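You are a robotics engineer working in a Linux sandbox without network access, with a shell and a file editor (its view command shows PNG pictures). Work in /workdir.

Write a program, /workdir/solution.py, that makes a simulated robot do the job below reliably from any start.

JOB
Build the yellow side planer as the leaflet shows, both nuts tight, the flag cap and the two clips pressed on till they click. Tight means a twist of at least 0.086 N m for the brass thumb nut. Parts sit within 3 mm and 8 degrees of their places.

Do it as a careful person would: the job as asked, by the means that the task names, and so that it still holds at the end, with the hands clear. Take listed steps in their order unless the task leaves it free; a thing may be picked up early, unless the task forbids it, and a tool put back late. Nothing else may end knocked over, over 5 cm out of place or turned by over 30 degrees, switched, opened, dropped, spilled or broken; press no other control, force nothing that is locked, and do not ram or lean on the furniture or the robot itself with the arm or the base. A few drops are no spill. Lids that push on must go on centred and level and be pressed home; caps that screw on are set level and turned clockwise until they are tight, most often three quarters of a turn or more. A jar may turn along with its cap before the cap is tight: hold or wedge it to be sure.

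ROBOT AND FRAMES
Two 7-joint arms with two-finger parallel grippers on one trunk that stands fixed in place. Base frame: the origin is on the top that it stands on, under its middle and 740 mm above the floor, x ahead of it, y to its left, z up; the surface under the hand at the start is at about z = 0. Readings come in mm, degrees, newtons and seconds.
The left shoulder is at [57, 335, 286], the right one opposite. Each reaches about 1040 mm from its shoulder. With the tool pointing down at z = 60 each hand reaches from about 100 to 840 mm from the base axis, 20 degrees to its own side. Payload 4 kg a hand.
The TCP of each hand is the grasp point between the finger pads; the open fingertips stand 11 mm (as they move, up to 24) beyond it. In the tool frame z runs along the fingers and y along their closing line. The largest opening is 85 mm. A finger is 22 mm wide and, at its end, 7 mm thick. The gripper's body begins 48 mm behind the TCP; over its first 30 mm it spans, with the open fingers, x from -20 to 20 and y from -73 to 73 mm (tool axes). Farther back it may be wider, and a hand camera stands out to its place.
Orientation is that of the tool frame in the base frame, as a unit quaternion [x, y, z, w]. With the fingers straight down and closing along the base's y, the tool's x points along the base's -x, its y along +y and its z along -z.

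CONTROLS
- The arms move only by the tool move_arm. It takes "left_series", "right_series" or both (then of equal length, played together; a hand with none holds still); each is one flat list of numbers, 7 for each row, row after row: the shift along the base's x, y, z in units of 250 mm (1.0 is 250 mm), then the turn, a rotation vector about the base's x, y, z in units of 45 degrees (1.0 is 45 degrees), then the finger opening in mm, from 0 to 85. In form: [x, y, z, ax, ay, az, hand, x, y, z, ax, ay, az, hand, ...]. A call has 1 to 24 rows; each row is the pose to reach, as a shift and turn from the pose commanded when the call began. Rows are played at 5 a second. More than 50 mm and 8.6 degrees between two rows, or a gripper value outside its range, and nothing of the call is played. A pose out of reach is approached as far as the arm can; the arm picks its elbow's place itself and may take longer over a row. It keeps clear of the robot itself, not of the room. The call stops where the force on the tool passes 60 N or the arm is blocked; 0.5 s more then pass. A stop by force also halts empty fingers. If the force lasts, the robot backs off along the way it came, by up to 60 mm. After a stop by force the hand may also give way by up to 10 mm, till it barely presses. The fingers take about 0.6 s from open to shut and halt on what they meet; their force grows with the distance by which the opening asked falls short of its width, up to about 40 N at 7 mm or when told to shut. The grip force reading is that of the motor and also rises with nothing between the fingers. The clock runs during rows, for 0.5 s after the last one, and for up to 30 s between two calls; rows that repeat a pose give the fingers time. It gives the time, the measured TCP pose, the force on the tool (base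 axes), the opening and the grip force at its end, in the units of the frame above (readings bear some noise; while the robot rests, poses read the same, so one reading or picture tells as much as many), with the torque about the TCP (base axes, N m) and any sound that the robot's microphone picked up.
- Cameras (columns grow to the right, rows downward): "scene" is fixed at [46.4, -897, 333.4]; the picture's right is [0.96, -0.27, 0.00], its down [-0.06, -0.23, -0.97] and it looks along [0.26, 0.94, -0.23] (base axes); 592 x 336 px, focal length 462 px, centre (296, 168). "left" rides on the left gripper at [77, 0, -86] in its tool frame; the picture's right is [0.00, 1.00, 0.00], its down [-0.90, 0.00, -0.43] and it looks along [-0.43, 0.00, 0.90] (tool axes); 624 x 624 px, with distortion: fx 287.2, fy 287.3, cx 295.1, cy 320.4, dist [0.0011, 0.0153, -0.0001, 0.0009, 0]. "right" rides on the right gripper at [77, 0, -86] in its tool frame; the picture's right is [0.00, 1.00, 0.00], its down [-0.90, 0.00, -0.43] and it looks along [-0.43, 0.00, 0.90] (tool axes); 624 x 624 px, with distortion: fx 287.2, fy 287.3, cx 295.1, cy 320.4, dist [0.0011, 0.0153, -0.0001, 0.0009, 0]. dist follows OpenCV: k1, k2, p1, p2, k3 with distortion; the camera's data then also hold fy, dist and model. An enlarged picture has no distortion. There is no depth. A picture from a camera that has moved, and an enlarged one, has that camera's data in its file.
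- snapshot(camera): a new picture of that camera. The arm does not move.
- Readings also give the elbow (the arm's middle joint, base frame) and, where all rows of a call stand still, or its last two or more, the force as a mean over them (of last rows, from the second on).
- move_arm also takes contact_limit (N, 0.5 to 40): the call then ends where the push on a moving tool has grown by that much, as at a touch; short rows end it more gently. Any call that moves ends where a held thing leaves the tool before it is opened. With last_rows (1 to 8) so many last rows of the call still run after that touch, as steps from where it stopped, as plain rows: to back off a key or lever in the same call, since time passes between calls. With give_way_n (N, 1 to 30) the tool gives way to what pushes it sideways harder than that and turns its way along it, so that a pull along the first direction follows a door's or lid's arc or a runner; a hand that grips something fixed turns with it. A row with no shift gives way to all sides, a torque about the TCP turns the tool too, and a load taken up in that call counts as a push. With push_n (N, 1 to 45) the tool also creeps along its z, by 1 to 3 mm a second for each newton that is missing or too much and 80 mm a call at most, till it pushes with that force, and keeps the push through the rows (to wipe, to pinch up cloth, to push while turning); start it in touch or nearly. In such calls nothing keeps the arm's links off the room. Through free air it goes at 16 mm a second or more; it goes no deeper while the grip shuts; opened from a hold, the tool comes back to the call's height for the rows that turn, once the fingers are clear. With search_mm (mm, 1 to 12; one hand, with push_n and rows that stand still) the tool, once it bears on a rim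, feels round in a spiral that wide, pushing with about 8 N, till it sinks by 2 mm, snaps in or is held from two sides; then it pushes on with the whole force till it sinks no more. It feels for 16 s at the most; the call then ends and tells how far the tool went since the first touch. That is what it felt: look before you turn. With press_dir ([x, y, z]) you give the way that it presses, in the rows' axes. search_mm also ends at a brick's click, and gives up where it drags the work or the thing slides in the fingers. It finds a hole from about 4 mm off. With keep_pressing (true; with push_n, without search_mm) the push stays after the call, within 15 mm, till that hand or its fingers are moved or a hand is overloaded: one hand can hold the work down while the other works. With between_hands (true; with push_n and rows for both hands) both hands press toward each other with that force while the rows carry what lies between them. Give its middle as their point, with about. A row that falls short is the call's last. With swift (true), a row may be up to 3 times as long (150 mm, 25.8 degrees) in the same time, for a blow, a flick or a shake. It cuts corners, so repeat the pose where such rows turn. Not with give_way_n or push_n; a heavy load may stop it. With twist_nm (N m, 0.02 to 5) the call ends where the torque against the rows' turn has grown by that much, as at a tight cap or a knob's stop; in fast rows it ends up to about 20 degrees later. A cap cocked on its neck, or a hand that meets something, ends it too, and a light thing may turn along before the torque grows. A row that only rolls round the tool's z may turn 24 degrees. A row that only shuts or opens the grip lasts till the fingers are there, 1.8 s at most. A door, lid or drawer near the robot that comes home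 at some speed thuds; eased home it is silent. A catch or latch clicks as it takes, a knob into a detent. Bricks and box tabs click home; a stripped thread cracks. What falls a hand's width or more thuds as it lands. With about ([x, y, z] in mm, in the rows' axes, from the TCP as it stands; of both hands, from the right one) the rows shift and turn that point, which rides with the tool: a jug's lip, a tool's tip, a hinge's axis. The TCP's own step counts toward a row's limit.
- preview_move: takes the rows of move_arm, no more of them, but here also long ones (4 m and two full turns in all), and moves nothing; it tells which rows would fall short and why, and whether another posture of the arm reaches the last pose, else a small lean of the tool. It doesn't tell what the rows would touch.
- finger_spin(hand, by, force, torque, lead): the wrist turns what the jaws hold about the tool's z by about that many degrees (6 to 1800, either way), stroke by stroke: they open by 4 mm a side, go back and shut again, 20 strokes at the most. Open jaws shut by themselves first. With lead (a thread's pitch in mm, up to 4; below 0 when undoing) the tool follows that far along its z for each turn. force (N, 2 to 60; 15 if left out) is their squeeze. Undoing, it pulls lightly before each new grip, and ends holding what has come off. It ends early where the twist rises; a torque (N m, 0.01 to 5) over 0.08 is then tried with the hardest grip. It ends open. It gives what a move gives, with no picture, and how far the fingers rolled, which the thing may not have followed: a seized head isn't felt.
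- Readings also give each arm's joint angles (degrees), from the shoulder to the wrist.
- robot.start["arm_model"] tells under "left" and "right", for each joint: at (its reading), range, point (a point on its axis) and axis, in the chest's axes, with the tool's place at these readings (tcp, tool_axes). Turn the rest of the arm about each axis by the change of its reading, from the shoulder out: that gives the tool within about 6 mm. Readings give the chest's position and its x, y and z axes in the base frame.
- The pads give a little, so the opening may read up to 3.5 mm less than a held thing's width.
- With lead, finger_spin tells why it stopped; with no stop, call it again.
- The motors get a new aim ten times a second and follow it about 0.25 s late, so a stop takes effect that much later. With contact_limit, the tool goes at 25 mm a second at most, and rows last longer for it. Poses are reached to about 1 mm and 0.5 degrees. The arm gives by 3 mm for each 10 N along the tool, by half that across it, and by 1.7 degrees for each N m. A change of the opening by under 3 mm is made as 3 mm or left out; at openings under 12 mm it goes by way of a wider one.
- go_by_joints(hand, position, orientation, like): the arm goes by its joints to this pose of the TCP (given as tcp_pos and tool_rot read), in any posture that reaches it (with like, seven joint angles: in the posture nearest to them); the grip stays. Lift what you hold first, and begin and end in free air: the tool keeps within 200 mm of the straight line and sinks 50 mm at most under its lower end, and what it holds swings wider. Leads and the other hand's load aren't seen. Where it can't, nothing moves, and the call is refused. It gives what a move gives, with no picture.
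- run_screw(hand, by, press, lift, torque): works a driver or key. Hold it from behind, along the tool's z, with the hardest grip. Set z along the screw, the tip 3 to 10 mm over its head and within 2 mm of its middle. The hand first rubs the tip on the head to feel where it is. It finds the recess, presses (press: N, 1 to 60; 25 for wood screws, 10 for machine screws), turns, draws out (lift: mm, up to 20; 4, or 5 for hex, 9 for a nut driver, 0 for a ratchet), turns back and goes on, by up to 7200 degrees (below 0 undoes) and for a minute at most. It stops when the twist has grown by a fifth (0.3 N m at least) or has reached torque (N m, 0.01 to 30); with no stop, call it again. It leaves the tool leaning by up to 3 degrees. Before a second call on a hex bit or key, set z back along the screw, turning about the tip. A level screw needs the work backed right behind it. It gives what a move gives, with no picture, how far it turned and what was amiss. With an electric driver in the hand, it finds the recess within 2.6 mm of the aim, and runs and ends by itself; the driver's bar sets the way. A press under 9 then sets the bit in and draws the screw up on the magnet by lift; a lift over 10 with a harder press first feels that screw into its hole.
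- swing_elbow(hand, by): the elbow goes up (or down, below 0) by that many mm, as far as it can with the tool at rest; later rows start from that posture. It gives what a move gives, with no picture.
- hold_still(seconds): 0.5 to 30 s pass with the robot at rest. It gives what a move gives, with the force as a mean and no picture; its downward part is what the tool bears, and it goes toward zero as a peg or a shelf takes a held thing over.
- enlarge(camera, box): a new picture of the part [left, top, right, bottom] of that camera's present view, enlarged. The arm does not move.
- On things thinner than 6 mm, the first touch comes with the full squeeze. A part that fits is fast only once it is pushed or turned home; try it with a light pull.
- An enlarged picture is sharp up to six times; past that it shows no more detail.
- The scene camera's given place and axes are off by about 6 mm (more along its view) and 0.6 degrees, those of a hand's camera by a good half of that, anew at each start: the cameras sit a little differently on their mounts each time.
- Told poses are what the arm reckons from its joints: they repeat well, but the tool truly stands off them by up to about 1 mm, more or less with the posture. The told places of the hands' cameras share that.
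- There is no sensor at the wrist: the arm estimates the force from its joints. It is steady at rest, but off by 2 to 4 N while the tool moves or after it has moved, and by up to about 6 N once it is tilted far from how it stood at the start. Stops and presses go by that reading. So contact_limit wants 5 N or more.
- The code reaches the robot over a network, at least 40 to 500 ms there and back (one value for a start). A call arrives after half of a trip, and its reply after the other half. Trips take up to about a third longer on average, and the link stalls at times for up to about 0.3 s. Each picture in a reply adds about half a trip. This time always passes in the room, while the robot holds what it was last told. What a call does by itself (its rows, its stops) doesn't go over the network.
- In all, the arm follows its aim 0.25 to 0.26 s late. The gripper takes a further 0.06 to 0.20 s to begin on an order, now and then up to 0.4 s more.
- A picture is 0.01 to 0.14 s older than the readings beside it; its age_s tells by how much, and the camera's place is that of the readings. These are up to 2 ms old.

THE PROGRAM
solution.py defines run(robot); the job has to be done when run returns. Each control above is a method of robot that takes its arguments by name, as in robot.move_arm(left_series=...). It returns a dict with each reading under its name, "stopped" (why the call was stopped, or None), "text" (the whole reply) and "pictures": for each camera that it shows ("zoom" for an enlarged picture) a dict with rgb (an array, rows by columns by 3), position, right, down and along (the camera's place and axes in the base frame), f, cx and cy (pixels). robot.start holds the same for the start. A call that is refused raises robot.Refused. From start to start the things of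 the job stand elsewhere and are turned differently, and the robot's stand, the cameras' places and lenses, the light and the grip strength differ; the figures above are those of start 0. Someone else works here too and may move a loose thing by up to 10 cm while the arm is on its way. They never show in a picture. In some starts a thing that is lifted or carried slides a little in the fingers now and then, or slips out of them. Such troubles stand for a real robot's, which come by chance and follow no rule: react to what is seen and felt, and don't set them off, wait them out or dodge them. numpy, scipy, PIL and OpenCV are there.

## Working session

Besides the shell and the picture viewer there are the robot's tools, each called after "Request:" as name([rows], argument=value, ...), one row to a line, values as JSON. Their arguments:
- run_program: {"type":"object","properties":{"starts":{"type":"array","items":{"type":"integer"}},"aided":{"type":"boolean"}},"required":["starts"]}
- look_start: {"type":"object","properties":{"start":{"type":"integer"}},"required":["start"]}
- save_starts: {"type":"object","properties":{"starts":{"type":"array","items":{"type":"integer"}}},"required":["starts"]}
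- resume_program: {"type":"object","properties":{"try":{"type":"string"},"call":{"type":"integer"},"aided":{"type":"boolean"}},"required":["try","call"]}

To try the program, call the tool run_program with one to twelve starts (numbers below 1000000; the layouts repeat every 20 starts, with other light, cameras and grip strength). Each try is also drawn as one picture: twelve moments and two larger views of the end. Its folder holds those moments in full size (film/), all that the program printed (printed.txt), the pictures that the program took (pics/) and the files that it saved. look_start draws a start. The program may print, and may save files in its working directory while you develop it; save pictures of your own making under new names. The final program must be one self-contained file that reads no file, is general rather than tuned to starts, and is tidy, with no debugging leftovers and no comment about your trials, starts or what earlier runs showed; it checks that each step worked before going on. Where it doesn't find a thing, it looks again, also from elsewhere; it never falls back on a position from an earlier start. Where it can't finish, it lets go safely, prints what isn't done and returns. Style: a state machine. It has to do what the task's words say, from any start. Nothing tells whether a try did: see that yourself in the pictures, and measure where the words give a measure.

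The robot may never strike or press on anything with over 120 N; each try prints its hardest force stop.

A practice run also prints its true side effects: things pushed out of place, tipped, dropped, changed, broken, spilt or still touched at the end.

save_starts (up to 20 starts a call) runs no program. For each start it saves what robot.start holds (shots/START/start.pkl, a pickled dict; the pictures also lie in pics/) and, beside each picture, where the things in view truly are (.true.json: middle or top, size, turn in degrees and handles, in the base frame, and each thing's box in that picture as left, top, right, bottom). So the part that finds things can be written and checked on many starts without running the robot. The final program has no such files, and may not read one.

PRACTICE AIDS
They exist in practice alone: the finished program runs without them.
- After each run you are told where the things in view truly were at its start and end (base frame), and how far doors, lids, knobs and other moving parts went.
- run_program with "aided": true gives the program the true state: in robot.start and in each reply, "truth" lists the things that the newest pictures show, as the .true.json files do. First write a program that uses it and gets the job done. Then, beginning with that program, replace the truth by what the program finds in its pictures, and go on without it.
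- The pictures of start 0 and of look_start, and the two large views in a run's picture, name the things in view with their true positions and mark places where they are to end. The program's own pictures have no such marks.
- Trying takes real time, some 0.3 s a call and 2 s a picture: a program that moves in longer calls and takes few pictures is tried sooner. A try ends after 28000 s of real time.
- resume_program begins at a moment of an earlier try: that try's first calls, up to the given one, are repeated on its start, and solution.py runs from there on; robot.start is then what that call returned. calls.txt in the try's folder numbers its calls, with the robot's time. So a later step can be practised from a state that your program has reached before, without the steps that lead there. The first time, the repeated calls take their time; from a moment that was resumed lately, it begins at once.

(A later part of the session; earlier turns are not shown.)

```bash
cd /workdir && sed -n 1,80p src/g_plan.py; cat src/h_see.py
```

```text
# ---------------------------------------------------------------- planning a pick and its place

LOOK_HEIGHT = 110.0         # how far the arm has to be free to rise over a grip
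TRAVEL_HEIGHT = 215.0       # of an empty hand
LIFT = 25.0                 # how far a part is lifted before it is looked at
HOVER = 15.0                # how far above its first touch a part arrives
STROKE = 30.0               # how far the hand rolls to either side as it turns a nut
WALLS = (730.0, 570.0)      # x and y that the arms stay short of
BONE = 48.0                 # the arms' radius
MAST = np.r_[[(0, 0, 25, 58), (35, 0, 100, 45), (-35, 0, 100, 50)], np.linspace((-5, 0, 120, 32), (-190, 0, 760, 32), 17)]
COLUMN = np.array([(0, 0, z, 49) for z in range(0, 201, 25)] + [(0, 0, 245, 60), (0, 0, 285, 66)], float)


@dataclass(eq=False)
class Goal:
    """Where a part is to be set."""
    pose: np.ndarray
    step: Step = None           # None for a stopover
    cost: float = 0.0

    @property
    def engages(self):
        return self.step.kind.engages if self.step else 0.0

    @property
    def stroke(self):
        return STROKE if self.step and self.step.way == "screw" else 0.0

    def suits(self, grip):
        """Whether a part in that grip can be set here, for all that the tool's lean tells."""
        place = self.pose @ grip.tool
        centred = not self.stroke or np.hypot(*grip.tool[:2, 3]) < 2
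        return centred and lean(place) <= (self.step.kind.steepest if self.step else 55) and abs(place[2, 1]) < 0.05


@dataclass(eq=False)
class Plan:
    arm: Arm
    thing: Thing
    grip: Grip
    goal: Goal
    opening: float              # of the fingers as they come down
    joints: np.ndarray          # at the grip
    cost: float


def lean(tool):
    return float(np.degrees(np.arccos(np.clip(-tool[2, 2], -1, 1))))


def parked(arm):
    """Joint angles that keep an arm high and out of the other one's way."""
    return arm.chain.signs * (20 if arm.chain.shoulder[1] > 0 else -50, -8, 0, 75, 0, 100, 0)


class Planner:
    def __init__(self, world, arms):
        self.world = world
        self.arms = arms
        columns = [COLUMN + np.r_[arm.chain.shoulder[:2], 0, 0] for arm in arms]
        self.balls = {}             # for each arm, the rest of the robot
        for arm, other in (arms, arms[::-1]):
            bones = other.chain.bones(parked(other))
            hand = apply(other.chain.forward(parked(other))[0], [(0, 0, -110), (0, 0, -30)])
            self.balls[arm] = np.vstack([MAST, *columns, np.c_[bones, np.full(len(bones), BONE)], np.c_[hand, (105, 80)]])

    def leeway(self, arm, joints):
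        """By how much the arm and its hand keep farther from the robot and the walls than they have to."""
        bones, balls = arm.chain.bones(joints), self.balls[arm]
        hand = apply(arm.chain.forward(joints)[0], hand_probes(40)[0][::12])
        with_upper_arm = np.r_[balls, np.c_[bones[:5], np.full(5, BONE)]]
        return min((cdist(bones[3:], balls[:, :3]) - balls[:, 3]).min() - BONE - 10,
                   (cdist(hand, with_upper_arm[:, :3]) - with_upper_arm[:, 3]).min() - 10,
                   (WALLS - bones[:, :2]).min() - BONE, (WALLS - hand[:, :2]).min())

    def fits(self, arm, joints, pillars):
        """Whether the arm keeps clear of the robot and the room."""
        bones = arm.chain.bones(joints)[3:]


# ---------------------------------------------------------------- recognising parts

def covered(view, screens, grown):
    image = np.zeros(view.size[::-1], bool)
    for shape, T in screens:
        image |= view.mask(shape, T, grown)
    return image


def look_alikes(kind):
    return [other for other in PARTS if HUES[other.colour] == HUES[kind.colour]]


@dataclass(eq=False)
class Sighting:
    thing: Thing
    support: float      # by the edges
    fill: float         # the share of its silhouette that has its hue
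    seen: float         # the share of it that nothing hides
    worth: float        # against rivals for the same patch

    @property
    def sure(self):
        return self.support > 0.5 and self.fill > 0.3 and self.seen > 0.6 and self.worth > 1.25


class Patch:
    """What a view shows in one hue, within reach (mm) of a point."""

    SPILL = 0.25        # what a silhouette loses for a pixel of another hue

    def __init__(self, view, kinds, near, reach):
        self.view, self.kinds, self.near, self.reach = view, kinds, near, reach
        self.size = max(kind.painted.size for kind in kinds)
        self.coarse = view.shrunk(view.pixel_size(near) / min(self.size / 45, min(k.painted.size for k in kinds) / 18))
        self.gain = self.coarse.likeness(kinds[0].colour) - self.SPILL
        self.gain[covered(self.coarse, view.screens, 0.5)] = 0.0

    def laid(self, kind, T, level):
        """The pose with that turn in which the part lies on the level and shows at the patch's point."""
        T = raised(T, level - kind.shape.lowest(T))
        middle = apply(T, kind.painted.middle)
        return shift(*self.view.at_height(self.view.project(self.near)[0], middle[2]) - middle) @ T

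    def align(self, kind, T):
        """How much of the hue the part's silhouette takes in at best, and its pose, shifted level to there."""
        view, middle = self.coarse, apply(T, kind.painted.middle)
        mask = view.mask(kind.painted, T).astype(np.uint8)
        left, top, width, height = cv2.boundingRect(mask)
        if not width:
            return -np.inf, T
        gains = cv2.matchTemplate(self.gain, np.float32(mask[top:top + height, left:left + width]), cv2.TM_CCORR)
        pixels = np.indices(gains.shape)[::-1].transpose(1, 2, 0) - (left, top) + view.project(middle)[0]
        gains[np.linalg.norm(pixels - view.project(self.near)[0], axis=2) * view.pixel_size(self.near) > self.reach] = -np.inf
        best = np.unravel_index(gains.argmax(), gains.shape)
        return float(gains[best]), shift(*view.at_height(pixels[best], middle[2]) - middle) @ T

    def ways_to_lie(self, kind, rest, relief):
        """The few poses, with their gains, in which the part in that rest fits the patch best."""
        levels = relief.levels(self.near, self.reach + self.size / 2)
        step = min(15, 750 / kind.shape.size)
        yaws = np.arange(0, 360 / kind.symmetry if abs(rest[2, 2]) > 0.5 else 360, step)
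        found = []
        for _, T in unlike([self.align(kind, self.laid(kind, turn(EZ, yaw) @ rest, levels[0])) for yaw in yaws]):
            for level in levels:
                way = self.align(kind, self.laid(kind, T, level))
                for by in np.array([1.0, 0.6, 0.3]) * step:
                    rested = relief.settle(kind, way[1], level)
                    way = max((self.align(kind, nudged(rested, np.r_[0, 0, 0, EZ * by * k])) for k in (0, -1, 1)), key=lambda way: way[0])
                found.append(way)
        return unlike(found)

    def judge(self, kind, T, scale, oddness=0.0):
        """The sighting of a part that is fitted to the view's edges from that pose."""
        askew = min(angle_between(T[2, :3], rest[2, :3]) for rest in kind.rests) > 4
        play = 1 + kind.shape.size / 25
        sigma = (2 * play, 2 * play) + ((1.5, 4, 4) if askew else (0.4, 0.5, 0.5)) + (8,)
        fit = fit_shape(kind.shape, T, self.view, sigma, play, self.view.likeness(kind.colour) if kind.painted is kind.shape else None)
        thing = Thing(kind, fit.pose)
        mask = self.coarse.mask(kind.painted, fit.pose) & (self.gain != 0)
        gain, area = self.gain[mask].sum(), max(1, mask.sum())
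        shade = self.coarse.colours[kind.colour][mask].sum() / max(1.0, gain + self.SPILL * area)
        worth = fit.support + gain / scale + 0.4 * shade - oddness
        return Sighting(thing, fit.support, gain / area + self.SPILL, self.view.sees(thing.skin).mean(), worth)

    def recognise(self, relief, guesses=()):
        """The best sighting of a part that lies on the relief, or hangs at the pose of one of the guesses."""
        ways = [(gain, kind, T, 0.03 * rank) for kind in self.kinds for rank, rest in enumerate(kind.rests)
                for gain, T in self.ways_to_lie(kind, rest, relief)]
        most, kind, T, _ = max(ways, key=lambda way: way[0])
        scale = (1 - self.SPILL) * max(1, self.coarse.mask(kind.painted, T).sum())
        sightings = [self.judge(guess.kind, guess.pose, scale, -0.06) for guess in guesses]
        for gain, kind, T, oddness in ways:
            if gain >= most - 0.3 * scale:
                sighting = self.judge(kind, T, scale, oddness)
                rested = Thing(kind, relief.settle(kind, sighting.thing.pose, kind.shape.lowest(sighting.thing.pose)))
                sighting.worth -= 0.015 * min(20.0, np.linalg.norm(rested.skin - sighting.thing.skin, axis=1).mean())
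                sightings.append(sighting)
        return max(sightings, key=lambda sighting: sighting.worth)


def unlike(ways, count=4):
    """The best of some (gain, pose) pairs, leaving out those that are much like a better one."""
    kept = []
    for gain, T in sorted(ways, key=lambda way: -way[0]):
        steps = [step_between(T, other) for _, other in kept]
        if len(kept) < count and all(abs(step[2]) > 4 or np.linalg.norm(step[3:]) > 35 for step in steps):
            kept.append((gain, T))
    return kept
```

```bash
cd /workdir && cat src/i_eyes.py src/j_job.py
```

```text
# ---------------------------------------------------------------- getting about, and looking for things

class Crew:
    """Moves empty hands about: one arm works while the other stays out of its way."""

    def __init__(self, planner):
        self.planner = planner

    def rise(self, arm):
        top = self.planner.above(arm, arm.joints, arm.aim)[0]
        if top is not arm.aim:
            arm.move(top, step=40)

    def park(self, arm):
        joints = parked(arm)
        if np.abs(arm.joints - joints).max() > 10:
            self.rise(arm)
            arm.go_by_joints(arm.chain.forward(joints)[0], joints)

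    def travel(self, arm, tool, joints):
        """Takes the hand, by way of a point high above it, to a pose with those joints."""
        for other in self.planner.arms:
            if other is not arm:
                self.park(other)
        top, joints = self.planner.above(arm, joints, tool)
        self.rise(arm)
        if not self.planner.passable(arm, arm.joints, joints):
            self.park(arm)
        arm.go_by_joints(top, joints)

    def hover(self, arm, tool):
        """Takes the open hand to a pose in free air. Tells whether the arm reaches it."""
        joints = next(self.planner.postures(arm, tool, self.planner.world.pillars()), None)
        if joints is not None:
            self.travel(arm, tool, joints)
            if np.linalg.norm(step_between(arm.aim, tool)) > 1 or arm.opening < 85:
                arm.opening = 85.0
                arm.move(tool, tool)
        return joints is not None


def looking_down(x, y, z, yaw=0.0):
    return shift(x, y, z) @ turn(EZ, yaw) @ UPSIDE_DOWN


LOOKOUTS = [(0, looking_down(285, 150, 394)), (1, looking_down(285, -280, 394)),
            (0, looking_down(400, 330, 394)), (1, looking_down(400, -450, 394)),
            (0, looking_down(370, 0, 250)), (1, looking_down(370, -150, 250)),
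            (0, looking_down(330, 60, 350, -90)), (1, looking_down(330, -190, 350, 90)),
            (0, looking_down(330, 330, 300, 90)), (1, looking_down(330, -420, 300, -90))]
WORK_AREA = Shape([box((-330, 330), (-640, 640), (-BOARD_TOP, 1 - BOARD_TOP))])        # in the board's frame
PART_HEIGHT = 22.0


def blobs(view, likeness, least, most):
    """The outlines, at a part's usual height, of the patches with an area (square mm) in that range; the largest first."""
    found = []
    for contour in cv2.findContours(np.uint8(likeness > 0.5), cv2.RETR_EXTERNAL, cv2.CHAIN_APPROX_NONE)[0]:
        outline = view.at_height(contour[:, 0], PART_HEIGHT)
        area = (cv2.contourArea(contour) + len(contour) / 2) * view.pixel_size(outline.mean(axis=0)) ** 2
        if least < area < most:
            found.append((area, outline))
    return [outline for _, outline in sorted(found, key=lambda blob: -blob[0])]


def shows(view, free, thing):
    """Whether a wide view shows the thing's hue all over its place."""
    mask = view.mask(thing.kind.painted, thing.pose)
    return mask.any() and free[mask].all() and view.likeness(thing.kind.colour)[mask].mean() > 0.6


class Eyes:
    """Finds the hull and the parts with the hands' cameras, and keeps the world up to date."""

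    def __init__(self, crew):
        self.crew = crew
        self.arms, self.world = crew.planner.arms, crew.planner.world
        self.doubts = []            # things that a close look did not bear out
        trunk = [(arm.chain.shoulder[:2], 54, 330) for arm in self.arms] + [((0, 0), 85, 200)]
        self.trunk = Shape([lathe([(radius, 0), (radius, top)], *at, 12) for at, radius, top in trunk])

    def look(self, arm, points=None, border=6.0, without=None):
        view = arm.look(points, border)
        view.screens += self.world.screens(without)
        return view

    def lookouts(self):
        """Takes the arms in turn to the lookouts; yields the arm that stands at one."""
        for side, tool in LOOKOUTS:
            if self.crew.hover(self.arms[side], tool):
                yield self.arms[side]

    def identify(self, arm, outline, kinds, relief, guesses=()):
        """The best sighting for a blob, from an enlarged picture of it."""
        near = (outline.min(axis=0) + outline.max(axis=0)) / 2
        reach = np.linalg.norm(outline - near, axis=1).max() / 2 + 6
        size = max(kind.shape.size for kind in kinds)
        view = self.look(arm, outline, 12 + max(0.0, size - 2 * reach) * 0.6)
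        guesses = [guess for guess in guesses if guess.kind in kinds and np.linalg.norm(guess.middle - near) < size + 20]
        return Patch(view, kinds, near, reach).recognise(relief, guesses)

    def find_hull(self):
        for arm in self.lookouts():
            view = arm.look()
            for outline in blobs(view, view.likeness(HULL.colour), 12000, 40000):
                sighting = self.identify(arm, outline, [HULL], Relief())
                if sighting.support > 0.7 and sighting.seen > 0.9:
                    return sighting.thing.pose
        raise Setback("the hull is not to be seen")

    def calibrate(self, arm):
        """Finds where the arm's camera sits, by its own fingers and the level hull. Returns the hull's pose as this arm tells it."""
        hull = self.world.hull.pose
        tool = looking_down(*hull[:2, 3], 150)
        if not self.crew.hover(arm, tool):
            raise Setback(f"the {arm.name} arm does not reach over the hull")
        hand = hand_shape(round(arm.width, 1))
        seen = arm.look(np.vstack([self.world.hull.skin] + [apply(tool, solid.corners) for solid in hand.solids[:2]]), 10)
        mount = arm.mount
        for reach in (6.0, 1.5, 1.0):
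            fingers = fit_shape(hand, np.eye(4), View(seen.picture, mount), (8, 8, 8, 0.01, 0.01, 0.5), reach)
            mount = inv(fingers.pose) @ mount
            view = View(seen.picture, seen.tool @ mount, seen.screens)
            fit = fit_shape(HULL.shape, hull, view, (8, 8, 8, 1, 1, 1), reach)
            hull = fit.pose
            if reach > 1:
                mount = pose(seen.tool[:3, :3].T @ swing(hull[:3, 2], EZ) @ view.camera[:3, :3], mount[:3, 3])
        if min(fingers.support, fit.support) < 0.5:
            raise Setback(f"the {arm.name} camera shows its fingers or the hull too poorly")
        arm.mount = mount
        return levelled(hull)

    def survey(self):
        """Looks for all the parts that are still needed, from one lookout after another until none is missing."""
        world, worths = self.world, {}
        remembered = [thing for thing in world.loose if not self.doubted(thing)]
        world.loose = []
        for count, arm in enumerate(self.lookouts()):
            view = arm.look()
            view.screens += [(self.trunk, np.eye(4)), (LEAFLET, world.board)]
            free = view.mask(WORK_AREA, world.board) & ~covered(view, view.screens, 6)
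            if count < 2:
                arm.wood = view.wood = np.median(view.tones[free & view.mask(BOARD, world.board)], axis=0)
                self.find_clutter(view, keep=count > 0)
                free[:, np.abs(np.arange(view.size[0]) - view.centre[0]) > 0.7 * view.f] = False
                world.loose += [thing for thing in remembered if thing not in world.loose and shows(view, free, thing)]
            for kinds in dict.fromkeys(tuple(look_alikes(kind)) for kind in PARTS):
                worths.update(self.sweep(arm, view, free, kinds, thorough=count >= 2))
            if count and not self.unfound():
                break
        needed = collections.Counter(step.kind for step in world.todo)
        found, world.loose = world.loose, []
        for thing in sorted(found, key=lambda thing: self.doubted(thing) - worths.get(thing, 2.0)):
            if needed[thing.kind] > 0:
                needed[thing.kind] -= 1
                world.loose.append(thing)

    def doubted(self, thing):
        return sum(other.kind is thing.kind and np.linalg.norm(other.middle - thing.middle) < 10 for other in self.doubts)

    def unfound(self):
        """How many parts of each kind are still needed and not known to lie anywhere."""
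        found = collections.Counter(thing.kind for thing in self.world.loose if not self.doubted(thing))
        return collections.Counter(step.kind for step in self.world.todo) - found

    def find_clutter(self, view, keep):
        """Takes what is large and teal for a heap of cloth."""
        teal = cv2.GaussianBlur(view.colours["teal"], (0, 0), 2) * ~covered(view, view.screens, 0)
        heaps = [view.at_height(view.project(outline)[0], 10) for outline in blobs(view, teal, 4000, 150000)]
        self.world.clutter = (self.world.clutter if keep else []) + [
            Pillar(np.vstack([heap[::8] + 25 * EZ, (heap[::8] + heap.mean(axis=0)) / 2 + 120 * EZ])) for heap in heaps]

    def sweep(self, arm, view, free, kinds, thorough):
        """Adds to the world what lies in the blobs of one hue that nothing known explains. Returns the things with their worths."""
        world, colour, worths, passed = self.world, kinds[0].colour, {}, []
        sizes = [kind.painted.size for kind in kinds]
        guesses = [Thing(step.kind, raised(world.seat(step), by)) for step in world.todo
                   if step.kind is world.todo[0].kind for by in (0, step.kind.engages / 2)]
        see_through = colour != "yellow" and (thorough or colour != "brass")        # shade on yellow looks like brass
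        while len(passed) < 6 and any(kind in self.unfound() for kind in kinds):
            known = [(t.kind.shape, t.pose) for t in world.things() if not (see_through and t.kind.colour == "yellow")]
            likeness = view.likeness(colour) * (free & ~covered(view, known, 2.5))
            fresh = [outline for outline in blobs(view, likeness, 0.1 * min(sizes) ** 2, 2.5 * max(sizes) ** 2)
                     if all(np.linalg.norm(outline.mean(axis=0) - point) > 6 for point in passed)]
            if not fresh:
                break
            sighting = self.identify(arm, fresh[0], kinds, Relief(world), guesses)
            if sighting.sure and not any(np.linalg.norm(t.middle - sighting.thing.middle) < 6 for t in world.loose):
                worths[sighting.thing] = sighting.worth
                world.loose.append(sighting.thing)
            else:
                passed.append(fresh[0].mean(axis=0))
        return worths

    def confirm(self, arm, thing):
        """What a close look shows at a loose thing's place."""
        view = self.look(arm, thing.skin, 18, without=thing)
        patch = Patch(view, look_alikes(thing.kind), apply(thing.pose, thing.kind.painted.middle), 10)
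        return patch.recognise(Relief(self.world, without=thing), [thing])

    def in_hand(self, arm, kind, held):
        """The fit of a held part in the tool's frame. It may have slid down the pads, or swung between them."""
        view = arm.look(apply(arm.tool @ held, kind.shape.skin()), 9)
        hanging = view.tool @ pose(swing(EZ, view.tool[2, :3] * (-1, 0, -1)))
        view, start = view.within(hanging), inv(hanging) @ view.tool @ held
        fit = fit_shape(kind.shape, start, view, (0.6, 0.4, 0.6, 0.7, 1.5, 0.7), 1.5)
        if fit.support < 0.75 or np.linalg.norm(step_between(start, fit.pose) / (1, 1, 1, 3, 3, 3)) > 1.2:
            pinch, by = apply(view.tool, (0, 0, fingertip(arm.width) - 5)), min(12.0, 500 / kind.shape.size)
            starts = [shift(*pinch + (0, 0, down)) @ turn(EY, by * k) @ shift(*-pinch) @ start
                      for down in (0, 5) for k in (0, -1, 1, -2, 2, -3, 3)]
            slid = max((fit_shape(kind.shape, T, view, (1.5, 0.5, 5, 1.5, 10, 1.5), 3.5) for T in starts), key=lambda f: f.support)
            fit = slid if slid.support > fit.support - 0.02 else fit
        return Fit(inv(view.tool) @ fit.pose, fit.support, fit.count)

    def base(self, arm, screens=()):
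        """The hull's pose as this arm tells it from where it stands, by the cover once that is on."""
        world = self.world
        thing = next((thing for thing in world.built.values() if thing.kind is COVER), world.hull)
        view = arm.look(thing.skin)
        view.screens += [(t.kind.shape, t.pose) for t in world.things(thing) if t is not world.hull] + list(screens)
        fit = max((fit_shape(thing.kind.shape, thing.pose, view, (2, 2, 1.5, 0.3, 0.3, 0.7), reach) for reach in (2.5, 5)),
                  key=lambda fit: round(fit.support, 1))
        if fit.support < 0.6 or fit.count < 50:
            raise Setback("the hull is not seen where it was")
        T = fit.pose @ inv(thing.pose) @ world.hull.pose
        world.set_hull(levelled(raised(T, BOARD_TOP - T[2, 3])))
        return T

    def at_seat(self, arm, kind, seat, without=None):
        """The fit of a part that ought to be on its seat."""
        view = self.look(arm, apply(seat, kind.shape.skin()), 12, without)
        return fit_shape(kind.shape, seat, view, (0.7, 0.7, 3, 2, 2, 2), 2.5)


# ---------------------------------------------------------------- the job, as a state machine

class State(enum.Enum):
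    FIND_HULL = enum.auto()
    CALIBRATE = enum.auto()
    SURVEY = enum.auto()
    CHOOSE = enum.auto()
    APPROACH = enum.auto()
    GRASP = enum.auto()
    CARRY = enum.auto()
    SET_ASIDE = enum.auto()
    INSERT = enum.auto()
    SCREW = enum.auto()
    PRESS = enum.auto()
    RELEASE = enum.auto()
    INSPECT = enum.auto()
    RECOVER = enum.auto()
    FINISH = enum.auto()
    END = enum.auto()


PATIENCE = 10               # setbacks that one step may have
TOUCH = 8.0                 # N
HARDEST_PRESS = 52.0        # N
TIGHT = 0.18                # N m
THREAD_PITCH = 0.8
ENGAGED = {"set": 2.8, "screw": 7.6, "press": 5.0}      # a part that gets this close to its seat has found it
NEXT = {"set": State.RELEASE, "screw": State.SCREW, "press": State.PRESS}
RETRIES = [(0, 0), (0, 0), (1.2, 0), (-1.2, 0), (0, 1.2), (0, -1.2), (2.4, 0), (-2.4, 0)]


class Job:
    """Each state is the method of its name, and returns the next state."""

    def __init__(self, robot):
        self.link = Link(robot)
        self.arms = [Arm(self.link, name) for name in ("left", "right")]
        self.world = World()
        self.planner = Planner(self.world, self.arms)
        self.crew = Crew(self.planner)
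        self.eyes = Eyes(self.crew)
        self.calibrated = False
        self.plan = None
        self.held = None            # the held part's pose in the tool's frame
        self.seat = None            # where it is going, as the working arm tells it
        self.barred = []
        self.inspected = set()
        self.setbacks = collections.Counter()

    def run(self, state=State.FIND_HULL):
        while state is not State.END:
            try:
                state = getattr(self, state.name.lower())()
            except Setback as setback:
                print(f"{state.name}: {setback}")
                state = State.RECOVER if self.patient() else State.FINISH

    def patient(self):
        """Counts a setback against the present step, and tells whether to go on with it."""
        step = next(iter(self.world.todo), None)
        self.setbacks[step] += 1
        return self.setbacks[step] <= PATIENCE

    def find_hull(self):
        self.world.set_board(levelled(self.eyes.find_hull()))
        return State.CALIBRATE

    def calibrate(self):
        hulls = [self.eyes.calibrate(arm) for arm in self.arms]
        self.world.set_board(raised(hulls[1], BOARD_TOP - hulls[1][2, 3]))
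        for arm, hull in zip(self.arms, hulls):
            arm.offset = self.world.board[:3, 3] - hull[:3, 3]
            arm.aim = shift(*arm.offset) @ arm.aim
        self.calibrated = True
        return State.SURVEY

    def survey(self):
        self.eyes.survey()
        return State.CHOOSE

    def choose(self):
        world = self.world
        for step, thing in itertools.product(world.todo, list(world.loose)):
            if step.kind is world.todo[0].kind and step.way == "set" and thing in world.loose and world.is_on(step, thing):
                world.loose.remove(thing)
                world.build_in(step, world.seat(step, thing.pose))
        step = next(iter(world.todo), None)
        if (step is None or step.kind is COVER) and step not in self.inspected:
            return State.INSPECT
        if step is None:
            return State.FINISH
        things = [thing for thing in world.loose if thing.kind is step.kind]
        if not things:
            raise Setback(f"no {step.kind.name} is to be seen")
        self.plan = self.planner.choose(things, step, self.barred)
        if self.plan is None:
            self.barred = []
            raise Setback(f"the {step.kind.name} lies where no hand can take it")
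        return State.APPROACH

    def approach(self):
        plan, world = self.plan, self.world
        arm, thing = plan.arm, plan.thing
        pick = thing.pose @ plan.grip.taking
        self.barred.append((arm, pick))
        if np.linalg.norm(step_between(arm.aim, raised(pick, LOOK_FROM))) > 25:
            self.crew.travel(arm, pick, plan.joints)
        arm.opening = plan.opening
        arm.move(raised(pick, LOOK_FROM), raised(pick, LOOK_FROM))
        sighting = self.eyes.confirm(arm, thing)
        if not sighting.sure:
            self.eyes.doubts.append(thing)
            raise Setback(f"the {thing.kind.name} is not where it was seen")
        self.barred.pop()
        plan.thing = world.loose[world.loose.index(thing)] = sighting.thing
        change = np.linalg.norm(step_between(pick, plan.thing.pose @ plan.grip.taking))
        if plan.thing.kind is thing.kind and change < 9 and self.planner.pick_cost(plan.thing, plan.grip)[0] < np.inf:
            return State.GRASP
        return State.CHOOSE if self.patient() else State.FINISH

    def grasp(self):
        plan, world = self.plan, self.world
        arm, thing, grip = plan.arm, plan.thing, plan.grip
        pick = thing.pose @ grip.taking
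        self.barred.append((arm, pick))
        arm.opening = opening = self.planner.pick_cost(thing, grip)[1]
        arm.move(raised(pick, LOOK_FROM - 10))
        if arm.feel(pick, TOUCH + 2, step=5) and arm.tool[2, 3] > pick[2, 3] + 2:
            raise Setback(f"the fingers met something on their way down to the {thing.kind.name}")
        miss = (inv(arm.tool) @ pick)[:3, 3] * (1, 0, 1)
        arm.set_opening(grip.width - thing.kind.squeeze)
        if not self.holding():
            arm.set_opening(opening)
            self.eyes.doubts.append(thing)
            raise Setback(f"the fingers did not shut on the {thing.kind.name}")
        world.loose.remove(thing)
        self.held = shift(*miss) @ inv(grip.tool)
        if plan.goal.step and world.is_on(plan.goal.step, thing):
            self.seat = shift(*thing.pose[:2, 3] - plan.goal.pose[:2, 3]) @ plan.goal.pose
            return NEXT[plan.goal.step.way]
        arm.move(raised(arm.aim, LIFT), step=8)
        self.barred.pop()
        return State.CARRY

    def holding(self):
        arm, width = self.plan.arm, self.plan.grip.width
        return 0.72 * width < arm.width < width + 4 and arm.reading("finger_force") > 0.9

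    def look_in_hand(self):
        """Measures the held part's pose; returns the grip as it really is."""
        plan = self.plan
        if not self.holding():
            raise Setback(f"the {plan.thing.kind.name} has slipped out of the fingers")
        fit = self.eyes.in_hand(plan.arm, plan.thing.kind, self.held)
        if fit.support > 0.5:
            self.held = fit.pose
        return Grip(inv(self.held), inv(self.held), plan.grip.width)

    def carry(self):
        plan, planner = self.plan, self.planner
        arm, grip = plan.arm, self.look_in_hand()
        for goal in planner.goals_for(plan, grip):
            way = planner.carriage(arm, arm.joints, arm.aim, plan.thing, grip, goal)
            if way:
                plan.goal = goal
                arm.follow(way)
                return State.INSERT if goal.step else State.SET_ASIDE
        self.put_down()
        raise Setback(f"the {plan.thing.kind.name} can be set nowhere as it is held")

    def put_down(self):
        """Lowers what is held onto whatever is under it, and lets go."""
        arm = self.plan.arm
        lowest = self.plan.thing.kind.shape.lowest(arm.tool @ self.held)
        arm.feel(raised(arm.aim, -max(1.0, lowest)), TOUCH - 2, step=5)
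        self.let_go()

    def let_go(self):
        arm = self.plan.arm
        arm.set_opening(self.plan.grip.width + 8)
        self.held = None
        arm.move(raised(arm.aim, LOOK_FROM - 10), step=15)

    def set_aside(self):
        plan = self.plan
        grip = self.look_in_hand()
        place, early = plan.goal.pose @ grip.tool, self.planner.place_cost(plan.thing, grip, plan.goal)[1]
        plan.arm.move(raised(place, early + 6), step=8)
        plan.arm.feel(raised(place, early or -plan.thing.kind.overshoot), TOUCH - 2)
        self.let_go()
        self.world.loose.append(Thing(plan.thing.kind, plan.goal.pose))
        return State.CHOOSE if self.patient() else State.FINISH

    def insert(self):
        plan, world = self.plan, self.world
        arm, kind, step = plan.arm, plan.thing.kind, plan.goal.step
        for offset in RETRIES:
            hull = self.look_at_base()
            grip = self.look_in_hand()
            plan.goal.pose = world.seat(step, plan.goal.pose)
            self.seat = hull @ inv(world.hull.pose) @ plan.goal.pose
            cost, early = self.planner.place_cost(plan.thing, grip, plan.goal)
            if cost == np.inf:
                break
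            place = self.seat @ grip.tool
            across = place[:3, 1] * (1, 1, 0)
            place = shift(*offset[0] * np.cross(across, EZ) + offset[1] * across) @ place
            arm.move(raised(place, kind.engages + HOVER), raised(place, kind.engages + 4), step=8)
            arm.feel(raised(place, early or -kind.overshoot), TOUCH)
            self.look_in_hand()
            gap = step_between(self.seat, arm.tool @ self.held)
            if gap[2] < ENGAGED[step.way] + early and np.linalg.norm(gap[3:]) < 6:
                return NEXT[step.way]
            arm.move(raised(place, kind.engages + HOVER), step=8)
        print(f"INSERT: the {kind.name} did not go on; it is taken anew")
        plan.goal = Goal(plan.thing.pose)
        return State.CARRY if self.patient() else State.FINISH

    def look_at_base(self):
        """The hull's pose as the working arm tells it. A held cover hides the hull, and is taken aside for that."""
        arm, kind = self.plan.arm, self.plan.thing.kind
        hover = arm.aim
        if kind is COVER:
            arm.move(raised(hover, 30), shift(90, 0, 30) @ hover)
        hull = self.eyes.base(arm, [(kind.shape, arm.tool @ self.held)])
        if kind is COVER:
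            arm.move(raised(hover, 30), hover)
        return hull

    def screw(self):
        arm = self.plan.arm
        shut, wide = NUT_GRIP
        left = (arm.tool @ self.held)[2, 3] - self.seat[2, 3]
        lowest = pose(swing(arm.aim[:3, 2], -EZ) @ arm.aim[:3, :3], self.seat[:3, 3] + EZ * (1.8 + fingertip(shut)))

        def at(roll, strokes):
            return raised(lowest, max(0.0, left - THREAD_PITCH * strokes / 5)) @ turn(EZ, roll)

        axis = shift(*(arm.tool @ self.held)[:3, 3])
        arm.play([axis @ turn(-EZ, roll) @ inv(axis) @ arm.aim for roll in np.linspace(0, STROKE, 5)[1:]], [shut] * 4)
        arm.set_opening(wide)
        self.held = None
        arm.move(at(STROKE, 0))
        rolls = np.array([1, -1, -3, -3, -1, 1, 3, 3]) * STROKE / 3
        count = int(np.clip(left / THREAD_PITCH * 180 / STROKE - 8, 0, 30))
        if count and arm.play([at(roll, k) for k in range(count) for roll in rolls], ([wide] * 3 + [shut] * 4 + [wide]) * count)["stopped"]:
            raise Setback("the hand met something as it turned the nut")
        tight = 0
        for k in range(count, count + 30):
            arm.opening = wide
            arm.move(at(-STROKE, k))
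            reply = self.link.call("finger_spin", hand=arm.name, by=2 * STROKE, force=15, torque=TIGHT, lead=THREAD_PITCH)
            arm.aim, arm.opening = arm.tool, arm.width
            if "nothing" in str(reply["stopped"]):
                break
            tight = tight + 1 if "twist" in str(reply["stopped"]) else 0
            if tight == 2:
                return State.RELEASE
        raise Setback("the nut did not get tight")

    def press(self):
        arm, snaps = self.plan.arm, self.link.snaps
        start, resting = arm.aim, arm.reading("ft_force")[2]
        for depth in np.arange(2.5, 36, 2.5):
            stopped = arm.play([raised(start, 1.2 - depth)] + [raised(start, -depth)] * 2)["stopped"]
            if stopped or self.link.snaps > snaps or arm.reading("ft_force")[2] - resting > HARDEST_PRESS:
                break
        arm.play(line(arm.aim, raised(start, arm.tool[2, 3] - start[2, 3] - 1), 5, 5))
        if self.link.snaps > snaps or arm.feel(raised(arm.aim, self.plan.goal.engages + HOVER), TOUCH):
            return State.RELEASE
        print(f"PRESS: the {self.plan.thing.kind.name} did not click")
        return State.INSERT if self.patient() else State.FINISH

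    def release(self):
        plan, world = self.plan, self.world
        arm, step = plan.arm, plan.goal.step
        self.let_go()
        seat = self.seat
        fit = self.eyes.at_seat(arm, step.kind, seat)
        if not seated(step, seat, fit):
            raise Setback(f"the {step.kind.name} is not on its seat")
        world.build_in(step, world.seat(step, self.seat))
        self.barred = []
        return State.CHOOSE

    def inspect(self):
        self.inspected.add(next(iter(self.world.todo), None))
        return State.CHOOSE

    def recover(self):
        for arm in self.arms:
            arm.aim = arm.tool
        if self.held is not None and self.holding():
            self.plan.arm.move(raised(self.plan.arm.aim, LIFT), step=8)
            return State.CARRY
        self.held = None
        if self.plan and self.plan.arm.opening < self.plan.grip.width:
            self.plan.arm.set_opening(self.plan.arm.width + 8)
        if self.calibrated:
            return State.SURVEY
        return State.FIND_HULL

    def finish(self):
        with contextlib.suppress(Setback):
            if self.held is not None and self.holding():
                self.put_down()
        for arm in self.arms:
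            with contextlib.suppress(Setback):
                self.crew.park(arm)
        todo = [step.kind.name for step in self.world.todo]
        print("Not done: " + ", ".join(todo) if todo else "The planer is built.")
        return State.END


NUT_GRIP = 16.0, 24.0
LOOK_FROM = 55.0


def seated(step, seat, fit):
    gap = step_between(seat, fit.pose)
    return fit.support > 0.65 and np.abs(gap[:3]).max() < 3.5 and np.linalg.norm(gap[3:]) < 9


def run(robot):
    Job(robot).run()
```

```bash
cd /workdir && cat dev/debug.py dev/dbg2.py dev/lg.sh dev/m.py dev/ed.py dev/data.py dev/build.py; ls runs; ls runs/017_start0 | head -50
```

```text
# ======== dev only
import pickle, time, traceback
np.set_printoptions(precision=1, suppress=True, linewidth=200)
DBG = dict(n=0, pic=0, fit=0, on=True)
_call = Link.call
STD = ('left_', 'right_', 'chest', 'time', 'left joints', 'right joints')
def _logged(self, control, **kw):
    DBG['n'] += 1; t0 = time.time()
    r = _call(self, control, **kw)
    h = kw.get('hand') or kw.get('camera') or ('left' if 'left_series' in kw else 'right')
    if 'left_tcp_pos' in r:
        opt = {k: v for k, v in kw.items() if k not in ('left_series', 'right_series', 'hand', 'position', 'orientation', 'like')}
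        extra = [l for l in r['text'].split('\n') if l and not l.startswith(STD)]
        rows = len(kw.get(h + '_series', [])) // 7
        print(f"  #{DBG['n']} t{r['time']:.0f} {control[:6]}{rows or ''} {h[0]} {opt or ''} p{np.array(r[h+'_tcp_pos'])} F{np.array(r[h+'_ft_force'])} M{r[h+'_moment']} w{r[h+'_grip_width']} g{r[h+'_finger_force']}",
              (f"dq{np.array(r[h+'_joint angles'])-kw['like']}" if 'like' in kw else ''), ' | '.join(extra))
    return r
Link.call = _logged
_look = Arm.look
def _look2(self, *a, **k):
    v = _look(self, *a, **k); DBG['pic'] += 1; v.tag = DBG['n']
    cv2.imwrite(f'v{v.tag:04d}.png', v.picture['rgb'][..., ::-1])
    pickle.dump(dict(f=v.f, cx=v.centre[0], cy=v.centre[1], camera=v.camera, tool=v.tool, width=self.width, arm=self.name, joints=self.joints, wood=v.wood), open(f'v{v.tag:04d}.pk', 'wb'))
    return v
Arm.look = _look2
def overlay(view, items, name):
    im = (255 * (view.picture['rgb'][..., ::-1] / 255.) ** .6).astype(np.uint8)
    for sh, T in items:
        P, n, o = edge_points(sh, T, view); u = view.project(apply(T, P))[0]
        for a, oo in zip(u, o): cv2.circle(im, tuple(np.round(a * 8).astype(int)), 8, (0, 0, 255) if oo else (255, 0, 0), -1, cv2.LINE_AA, 3)
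    cv2.putText(im, name, (4, 18), 0, .6, (255, 255, 255), 2)
    cv2.imwrite(f'o{view.tag:04d}_{name.split()[0]}.jpg', im)

# ======== dev only: tracing of the job
def _wrap(cls, name, fn):
    orig = getattr(cls, name)
    def w(self, *a, **k):
        t0 = time.process_time(); r = orig(self, *a, **k); fn(self, r, time.process_time() - t0, *a, **k); return r
    setattr(cls, name, w)
_views = []
_look3 = Arm.look
def _look4(self, *a, **k):
    v = _look3(self, *a, **k); _views[:] = [v]; return v
Arm.look = _look4
def _td(t): return f"{t.kind.name[:10]}{t.middle} up{t.pose[2,:3]}"
def _sd(s): return f"{_td(s.thing)} s{s.support:.2f} f{s.fill:.2f} v{s.seen:.2f} w{s.worth:.2f}{'' if s.sure else ' UNSURE'}"
def _ov(items, name):
    try: overlay(_views[0], items, name)
    except Exception as e: print('overlay', e)
def _identify(self, r, dt, arm, outline, *a, **k):
    print(f"   id#{DBG['n']} {_sd(r)} {dt:.1f}s"); _ov([(r.thing.kind.shape, r.thing.pose)], 'id')
_wrap(Eyes, 'identify', _identify)
def _confirm(self, r, dt, arm, thing):
    print(f"   confirm#{DBG['n']} {_sd(r)} d{step_between(thing.pose, r.thing.pose)}"); _ov([(r.thing.kind.shape, r.thing.pose)], 'pre')
_wrap(Eyes, 'confirm', _confirm)
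def _inhand(self, r, dt, arm, kind, held):
    print(f"   inhand#{DBG['n']} d{step_between(held, r.pose)} s{r.support:.2f} n{r.count} w{arm.width} {dt:.1f}s"); _ov([(kind.shape, _views[0].tool @ r.pose)], 'hand')
_wrap(Eyes, 'in_hand', _inhand)
_fit = fit_shape; _fits = []
def fit_shape(shape, expected, view, *a, **k):
    r = _fit(shape, expected, view, *a, **k); _fits.append((shape, expected, r)); del _fits[:-4]; return r
def _base(self, r, dt, *a, **k):
    sh, e, f = _fits[-2]; print(f"   base#{DBG['n']} d{step_between(e, f.pose)} s{f.support:.2f}/{_fits[-1][2].support:.2f} n{f.count}"); _ov([(sh, f.pose)], 'base')
_wrap(Eyes, 'base', _base)
def _atseat(self, r, dt, arm, kind, seat, *a, **k):
    print(f"   seat#{DBG['n']} {kind.name[:10]} d{step_between(seat, r.pose)} s{r.support:.2f} n{r.count}"); _ov([(kind.shape, r.pose)], 'seat')
_wrap(Eyes, 'at_seat', _atseat)
_wrap(Eyes, 'calibrate', lambda self, r, dt, arm: print('   cal', arm.name, step_between(arm.NOMINAL_MOUNT, arm.mount), r[:3, 3], f'yaw {yaw_of(r):.2f} s{_fits[-2][2].support:.2f} {_fits[-1][2].support:.2f}'))
_wrap(Eyes, 'survey', lambda self, r, dt: print('   surveyed; missing', {k.name: n for k, n in self.unfound().items()}, 'clutter', len(self.world.clutter)))
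def _chosen(self, p, dt, things, step, barred):
    if not p: print('== NO PLAN', step.kind.name, f'{dt:.0f}s'); return
    print(f"== {_td(p.thing)} {p.arm.name[0]} c{p.cost:.1f} lean {lean(p.thing.pose @ p.grip.taking):.0f}/{lean(p.goal.pose @ p.grip.tool):.0f} w{p.grip.width:.0f}/{p.opening:.0f} g{p.grip.cost:.1f}",
          '' if p.goal.step else f'VIA {p.goal.pose[:3,3]} up{p.goal.pose[2,:3]}', 'skew' if np.abs(p.grip.tool - p.grip.taking).max() > .01 else '', f'{dt:.0f}s')
_wrap(Planner, 'choose', _chosen)
_wrap(Arm, 'feel', lambda self, r, dt, goal, *a, **k: print(f"   feel#{DBG['n']} {'hit' if r else 'free'} d{step_between(goal, self.tool)} F{self.reading('ft_force')}"))
_KS = PARTS + [HULL]
def _save(job, state):
    w, p = job.world, job.plan
    th = lambda t: (_KS.index(t.kind), t.pose)
    d = dict(state=state, arms=[(a.mount, a.wood, a.offset, a.aim, a.opening) for a in job.arms], board=w.board, hull=w.hull and w.hull.pose,
             seats={STEPS.index(s): T for s, T in w.seats.items()}, loose=[th(t) for t in w.loose], clutter=[p_.corners for p_ in w.clutter],
             held=job.held, seat=job.seat, calibrated=job.calibrated, n=DBG['n'], inspected=[s and STEPS.index(s) for s in job.inspected],
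             plan=p and (job.arms.index(p.arm), th(p.thing), w.loose.index(p.thing) if p.thing in w.loose else None, (p.grip.tool, p.grip.taking, p.grip.width), (p.goal.pose, p.goal.step and STEPS.index(p.goal.step)), p.opening, p.joints))
    pickle.dump(d, open(f"s{DBG['n']:04d}_{state}.pk", 'wb'))
def _load(job, d):
    w = job.world; th = lambda e: Thing(_KS[e[0]], e[1])
    for a, e in zip(job.arms, d['arms']): a.mount, a.wood, a.offset, a.aim, a.opening = e
    w.seats = {STEPS[k]: T for k, T in d['seats'].items()}; w.set_board(d['board']); w.set_hull(d['hull'])
    w.loose = [th(e) for e in d['loose']]; w.clutter = [Pillar(c) for c in d['clutter']]
    job.held, job.seat, job.calibrated = d['held'], d['seat'], d['calibrated']; DBG['n'] = d['n']; job.inspected = {s if s is None else STEPS[s] for s in d['inspected']}
    if d['plan']:
        a, t, k, g, go, o, j = d['plan']
        job.plan = Plan(job.arms[a], th(t) if k is None else w.loose[k], Grip(*g), Goal(go[0], None if go[1] is None else STEPS[go[1]]), o, j, 0)
    return State[d['state']]
def _stated(name):
    orig = getattr(Job, name.lower())
    def w(self):
        _save(self, name); print(f"[{name} #{DBG['n']} t{self.link.readings['time']:.0f}]"); return orig(self)
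    setattr(Job, name.lower(), w)
for _s in State:
    if _s is not State.END: _stated(_s.name)
RESUME = None
def run(robot):
    import builtins, sys, io
    log = open('log.txt', 'w'); real = sys.stdout; sys.stdout = log
    t0 = time.time()
    try:
        if RESUME:
            s0 = pickle.load(open(RESUME.rsplit('/', 1)[0] + '/start0.pk', 'rb'))
            robot.start.update(s0)
            job = Job(robot); job.run(_load(job, pickle.load(open(RESUME, 'rb'))))
        else:
            pickle.dump({k: robot.start[k] for k in ('arm_model', 'pictures', 'chest position')}, open('start0.pk', 'wb'))
            Job(robot).run()
    except Exception:
        traceback.print_exc(file=log)
    finally:
        sys.stdout = real; log.close()
    import re
    L = open('log.txt').read().split('\n')
    for l in L:
        if re.match(r'[A-Z_]+: |Not done|The planer|\w*Error|== NO', l): print(l[:160])
    print(f"calls {DBG['n']} pics {DBG['pic']} real {time.time() - t0:.0f}s cpu {time.process_time():.0f}s")
#!/bin/bash
# dev/lg.sh 014_start0 [all]
f=$(ls -d /workdir/runs/$1*)/log.txt
if [ -z "$2" ]; then sed 's/; the commanded pose.*//' $f | grep -v -E '^  #[0-9]+ .* g[0-9.]+ (dq\[.*\])? ?( ?stopped in row [0-9]+ \([a-z]+ hand\): the force on the tool changed by as much as was asked)?$' | cut -c1-260; else sed 's/; the commanded pose.*//' $f | cut -c1-300; fi
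import sys,glob,cv2,numpy as np
# dev/m.py size cols run:n,n,n run:n ...   (overlay if there is one, else the plain view); r suffix = raw
size,cols=int(sys.argv[1]),int(sys.argv[2]);ims=[]
for a in sys.argv[3:]:
    r,ns=a.split(':');d=glob.glob(f'/workdir/runs/{r}')[0]
    for n in ns.split(','):
        raw=n.endswith('r');n=int(n.rstrip('r'));o=[] if raw else sorted(glob.glob(f'{d}/o{n:04d}_*'))
        im=cv2.imread(o[0] if o else f'{d}/v{n:04d}.png')
        if not o: im=(255*(im/255.)**.6).astype('u1')
        im=cv2.resize(im,(size,size),interpolation=cv2.INTER_AREA);cv2.putText(im,f'{d.split("start")[-1]}:{n}',(4,size-6),0,.5,(255,255,255),1);ims.append(im)
while len(ims)%cols: ims.append(ims[0]*0)
cv2.imwrite('/workdir/v/m.jpg',np.vstack([np.hstack(ims[k:k+cols]) for k in range(0,len(ims),cols)]),[1,88])
def sub(f,a,b):
    f='/workdir/'+f;s=open(f).read(); assert s.count(a)==1,(f,a,s.count(a)); open(f,'w').write(s.replace(a,b))
def between(f,a,b,new):
    """replace from the start of a up to (not including) b"""
    f='/workdir/'+f;s=open(f).read(); assert s.count(a)==1,(f,a,s.count(a)); i=s.index(a);j=s.index(b,i+len(a)) if b else len(s); open(f,'w').write(s[:i]+new+s[j:])
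from lib import *
exec(open('/workdir/dev/fromtruth.py').read())
SETS=sorted(glob.glob('/workdir/runs/01[23]_*'))
def loadd(d,n):
    p=pickle.load(open(f'{d}/v{n:04d}.pk','rb'));p['rgb']=cv2.imread(f'{d}/v{n:04d}.png')[...,::-1].copy()
    v=View(p,p['camera'],[(hand_shape(round(p['width'],1)),p['tool'])],p['tool']);v.info=p;v.tag=n
    return v
def survey(d): return pickle.load(open(d+'/survey.pk','rb'))
import sys,glob
s=''.join(open(f).read() for f in sorted(glob.glob('/workdir/src/*.py')))
for f in sys.argv[1:]: s+='\n'+open(f'/workdir/dev/{f}.py').read()
open('/workdir/solution.py','w').write(s); compile(s,'s','exec'); print(s.count('\n'),'lines')
002_start0
003_start0
004_start0
005_start0
006_start0
007_start0
008_start0
009_start0
010_start0
011_start0
012_start21
012_start24
013_start23
013_start25
013_start30
013_start32
013_start35
013_start36
014_start0
014_start21
014_start24
015_start0
016_start0
017_start0
017_start21
017_start24
calls.txt
film
film.png
log.txt
o0004_id.jpg
o0005_id.jpg
o0018_id.jpg
o0019_id.jpg
o0020_id.jpg
o0021_id.jpg
o0022_id.jpg
o0023_id.jpg
o0024_id.jpg
o0025_id.jpg
o0026_id.jpg
o0027_id.jpg
o0028_id.jpg
o0029_id.jpg
o0033_id.jpg
o0034_id.jpg
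o0035_id.jpg
o0038_pre.jpg
o0043_pre.jpg
o0048_hand.jpg
o0050_base.jpg
o0051_hand.jpg
o0054_hand.jpg
o0057_seat.jpg
o0062_pre.jpg
o0066_pre.jpg
o0071_hand.jpg
o0073_base.jpg
o0074_hand.jpg
o0077_hand.jpg
o0080_seat.jpg
o0086_id.jpg
o0087_id.jpg
o0088_id.jpg
o0089_id.jpg
o0094_id.jpg
o0095_id.jpg
o0099_id.jpg
o0100_id.jpg
o0104_id.jpg
o0108_id.jpg
o0121_id.jpg
o0122_id.jpg
o0126_id.jpg
o0127_id.jpg
o0130_pre.jpg
```

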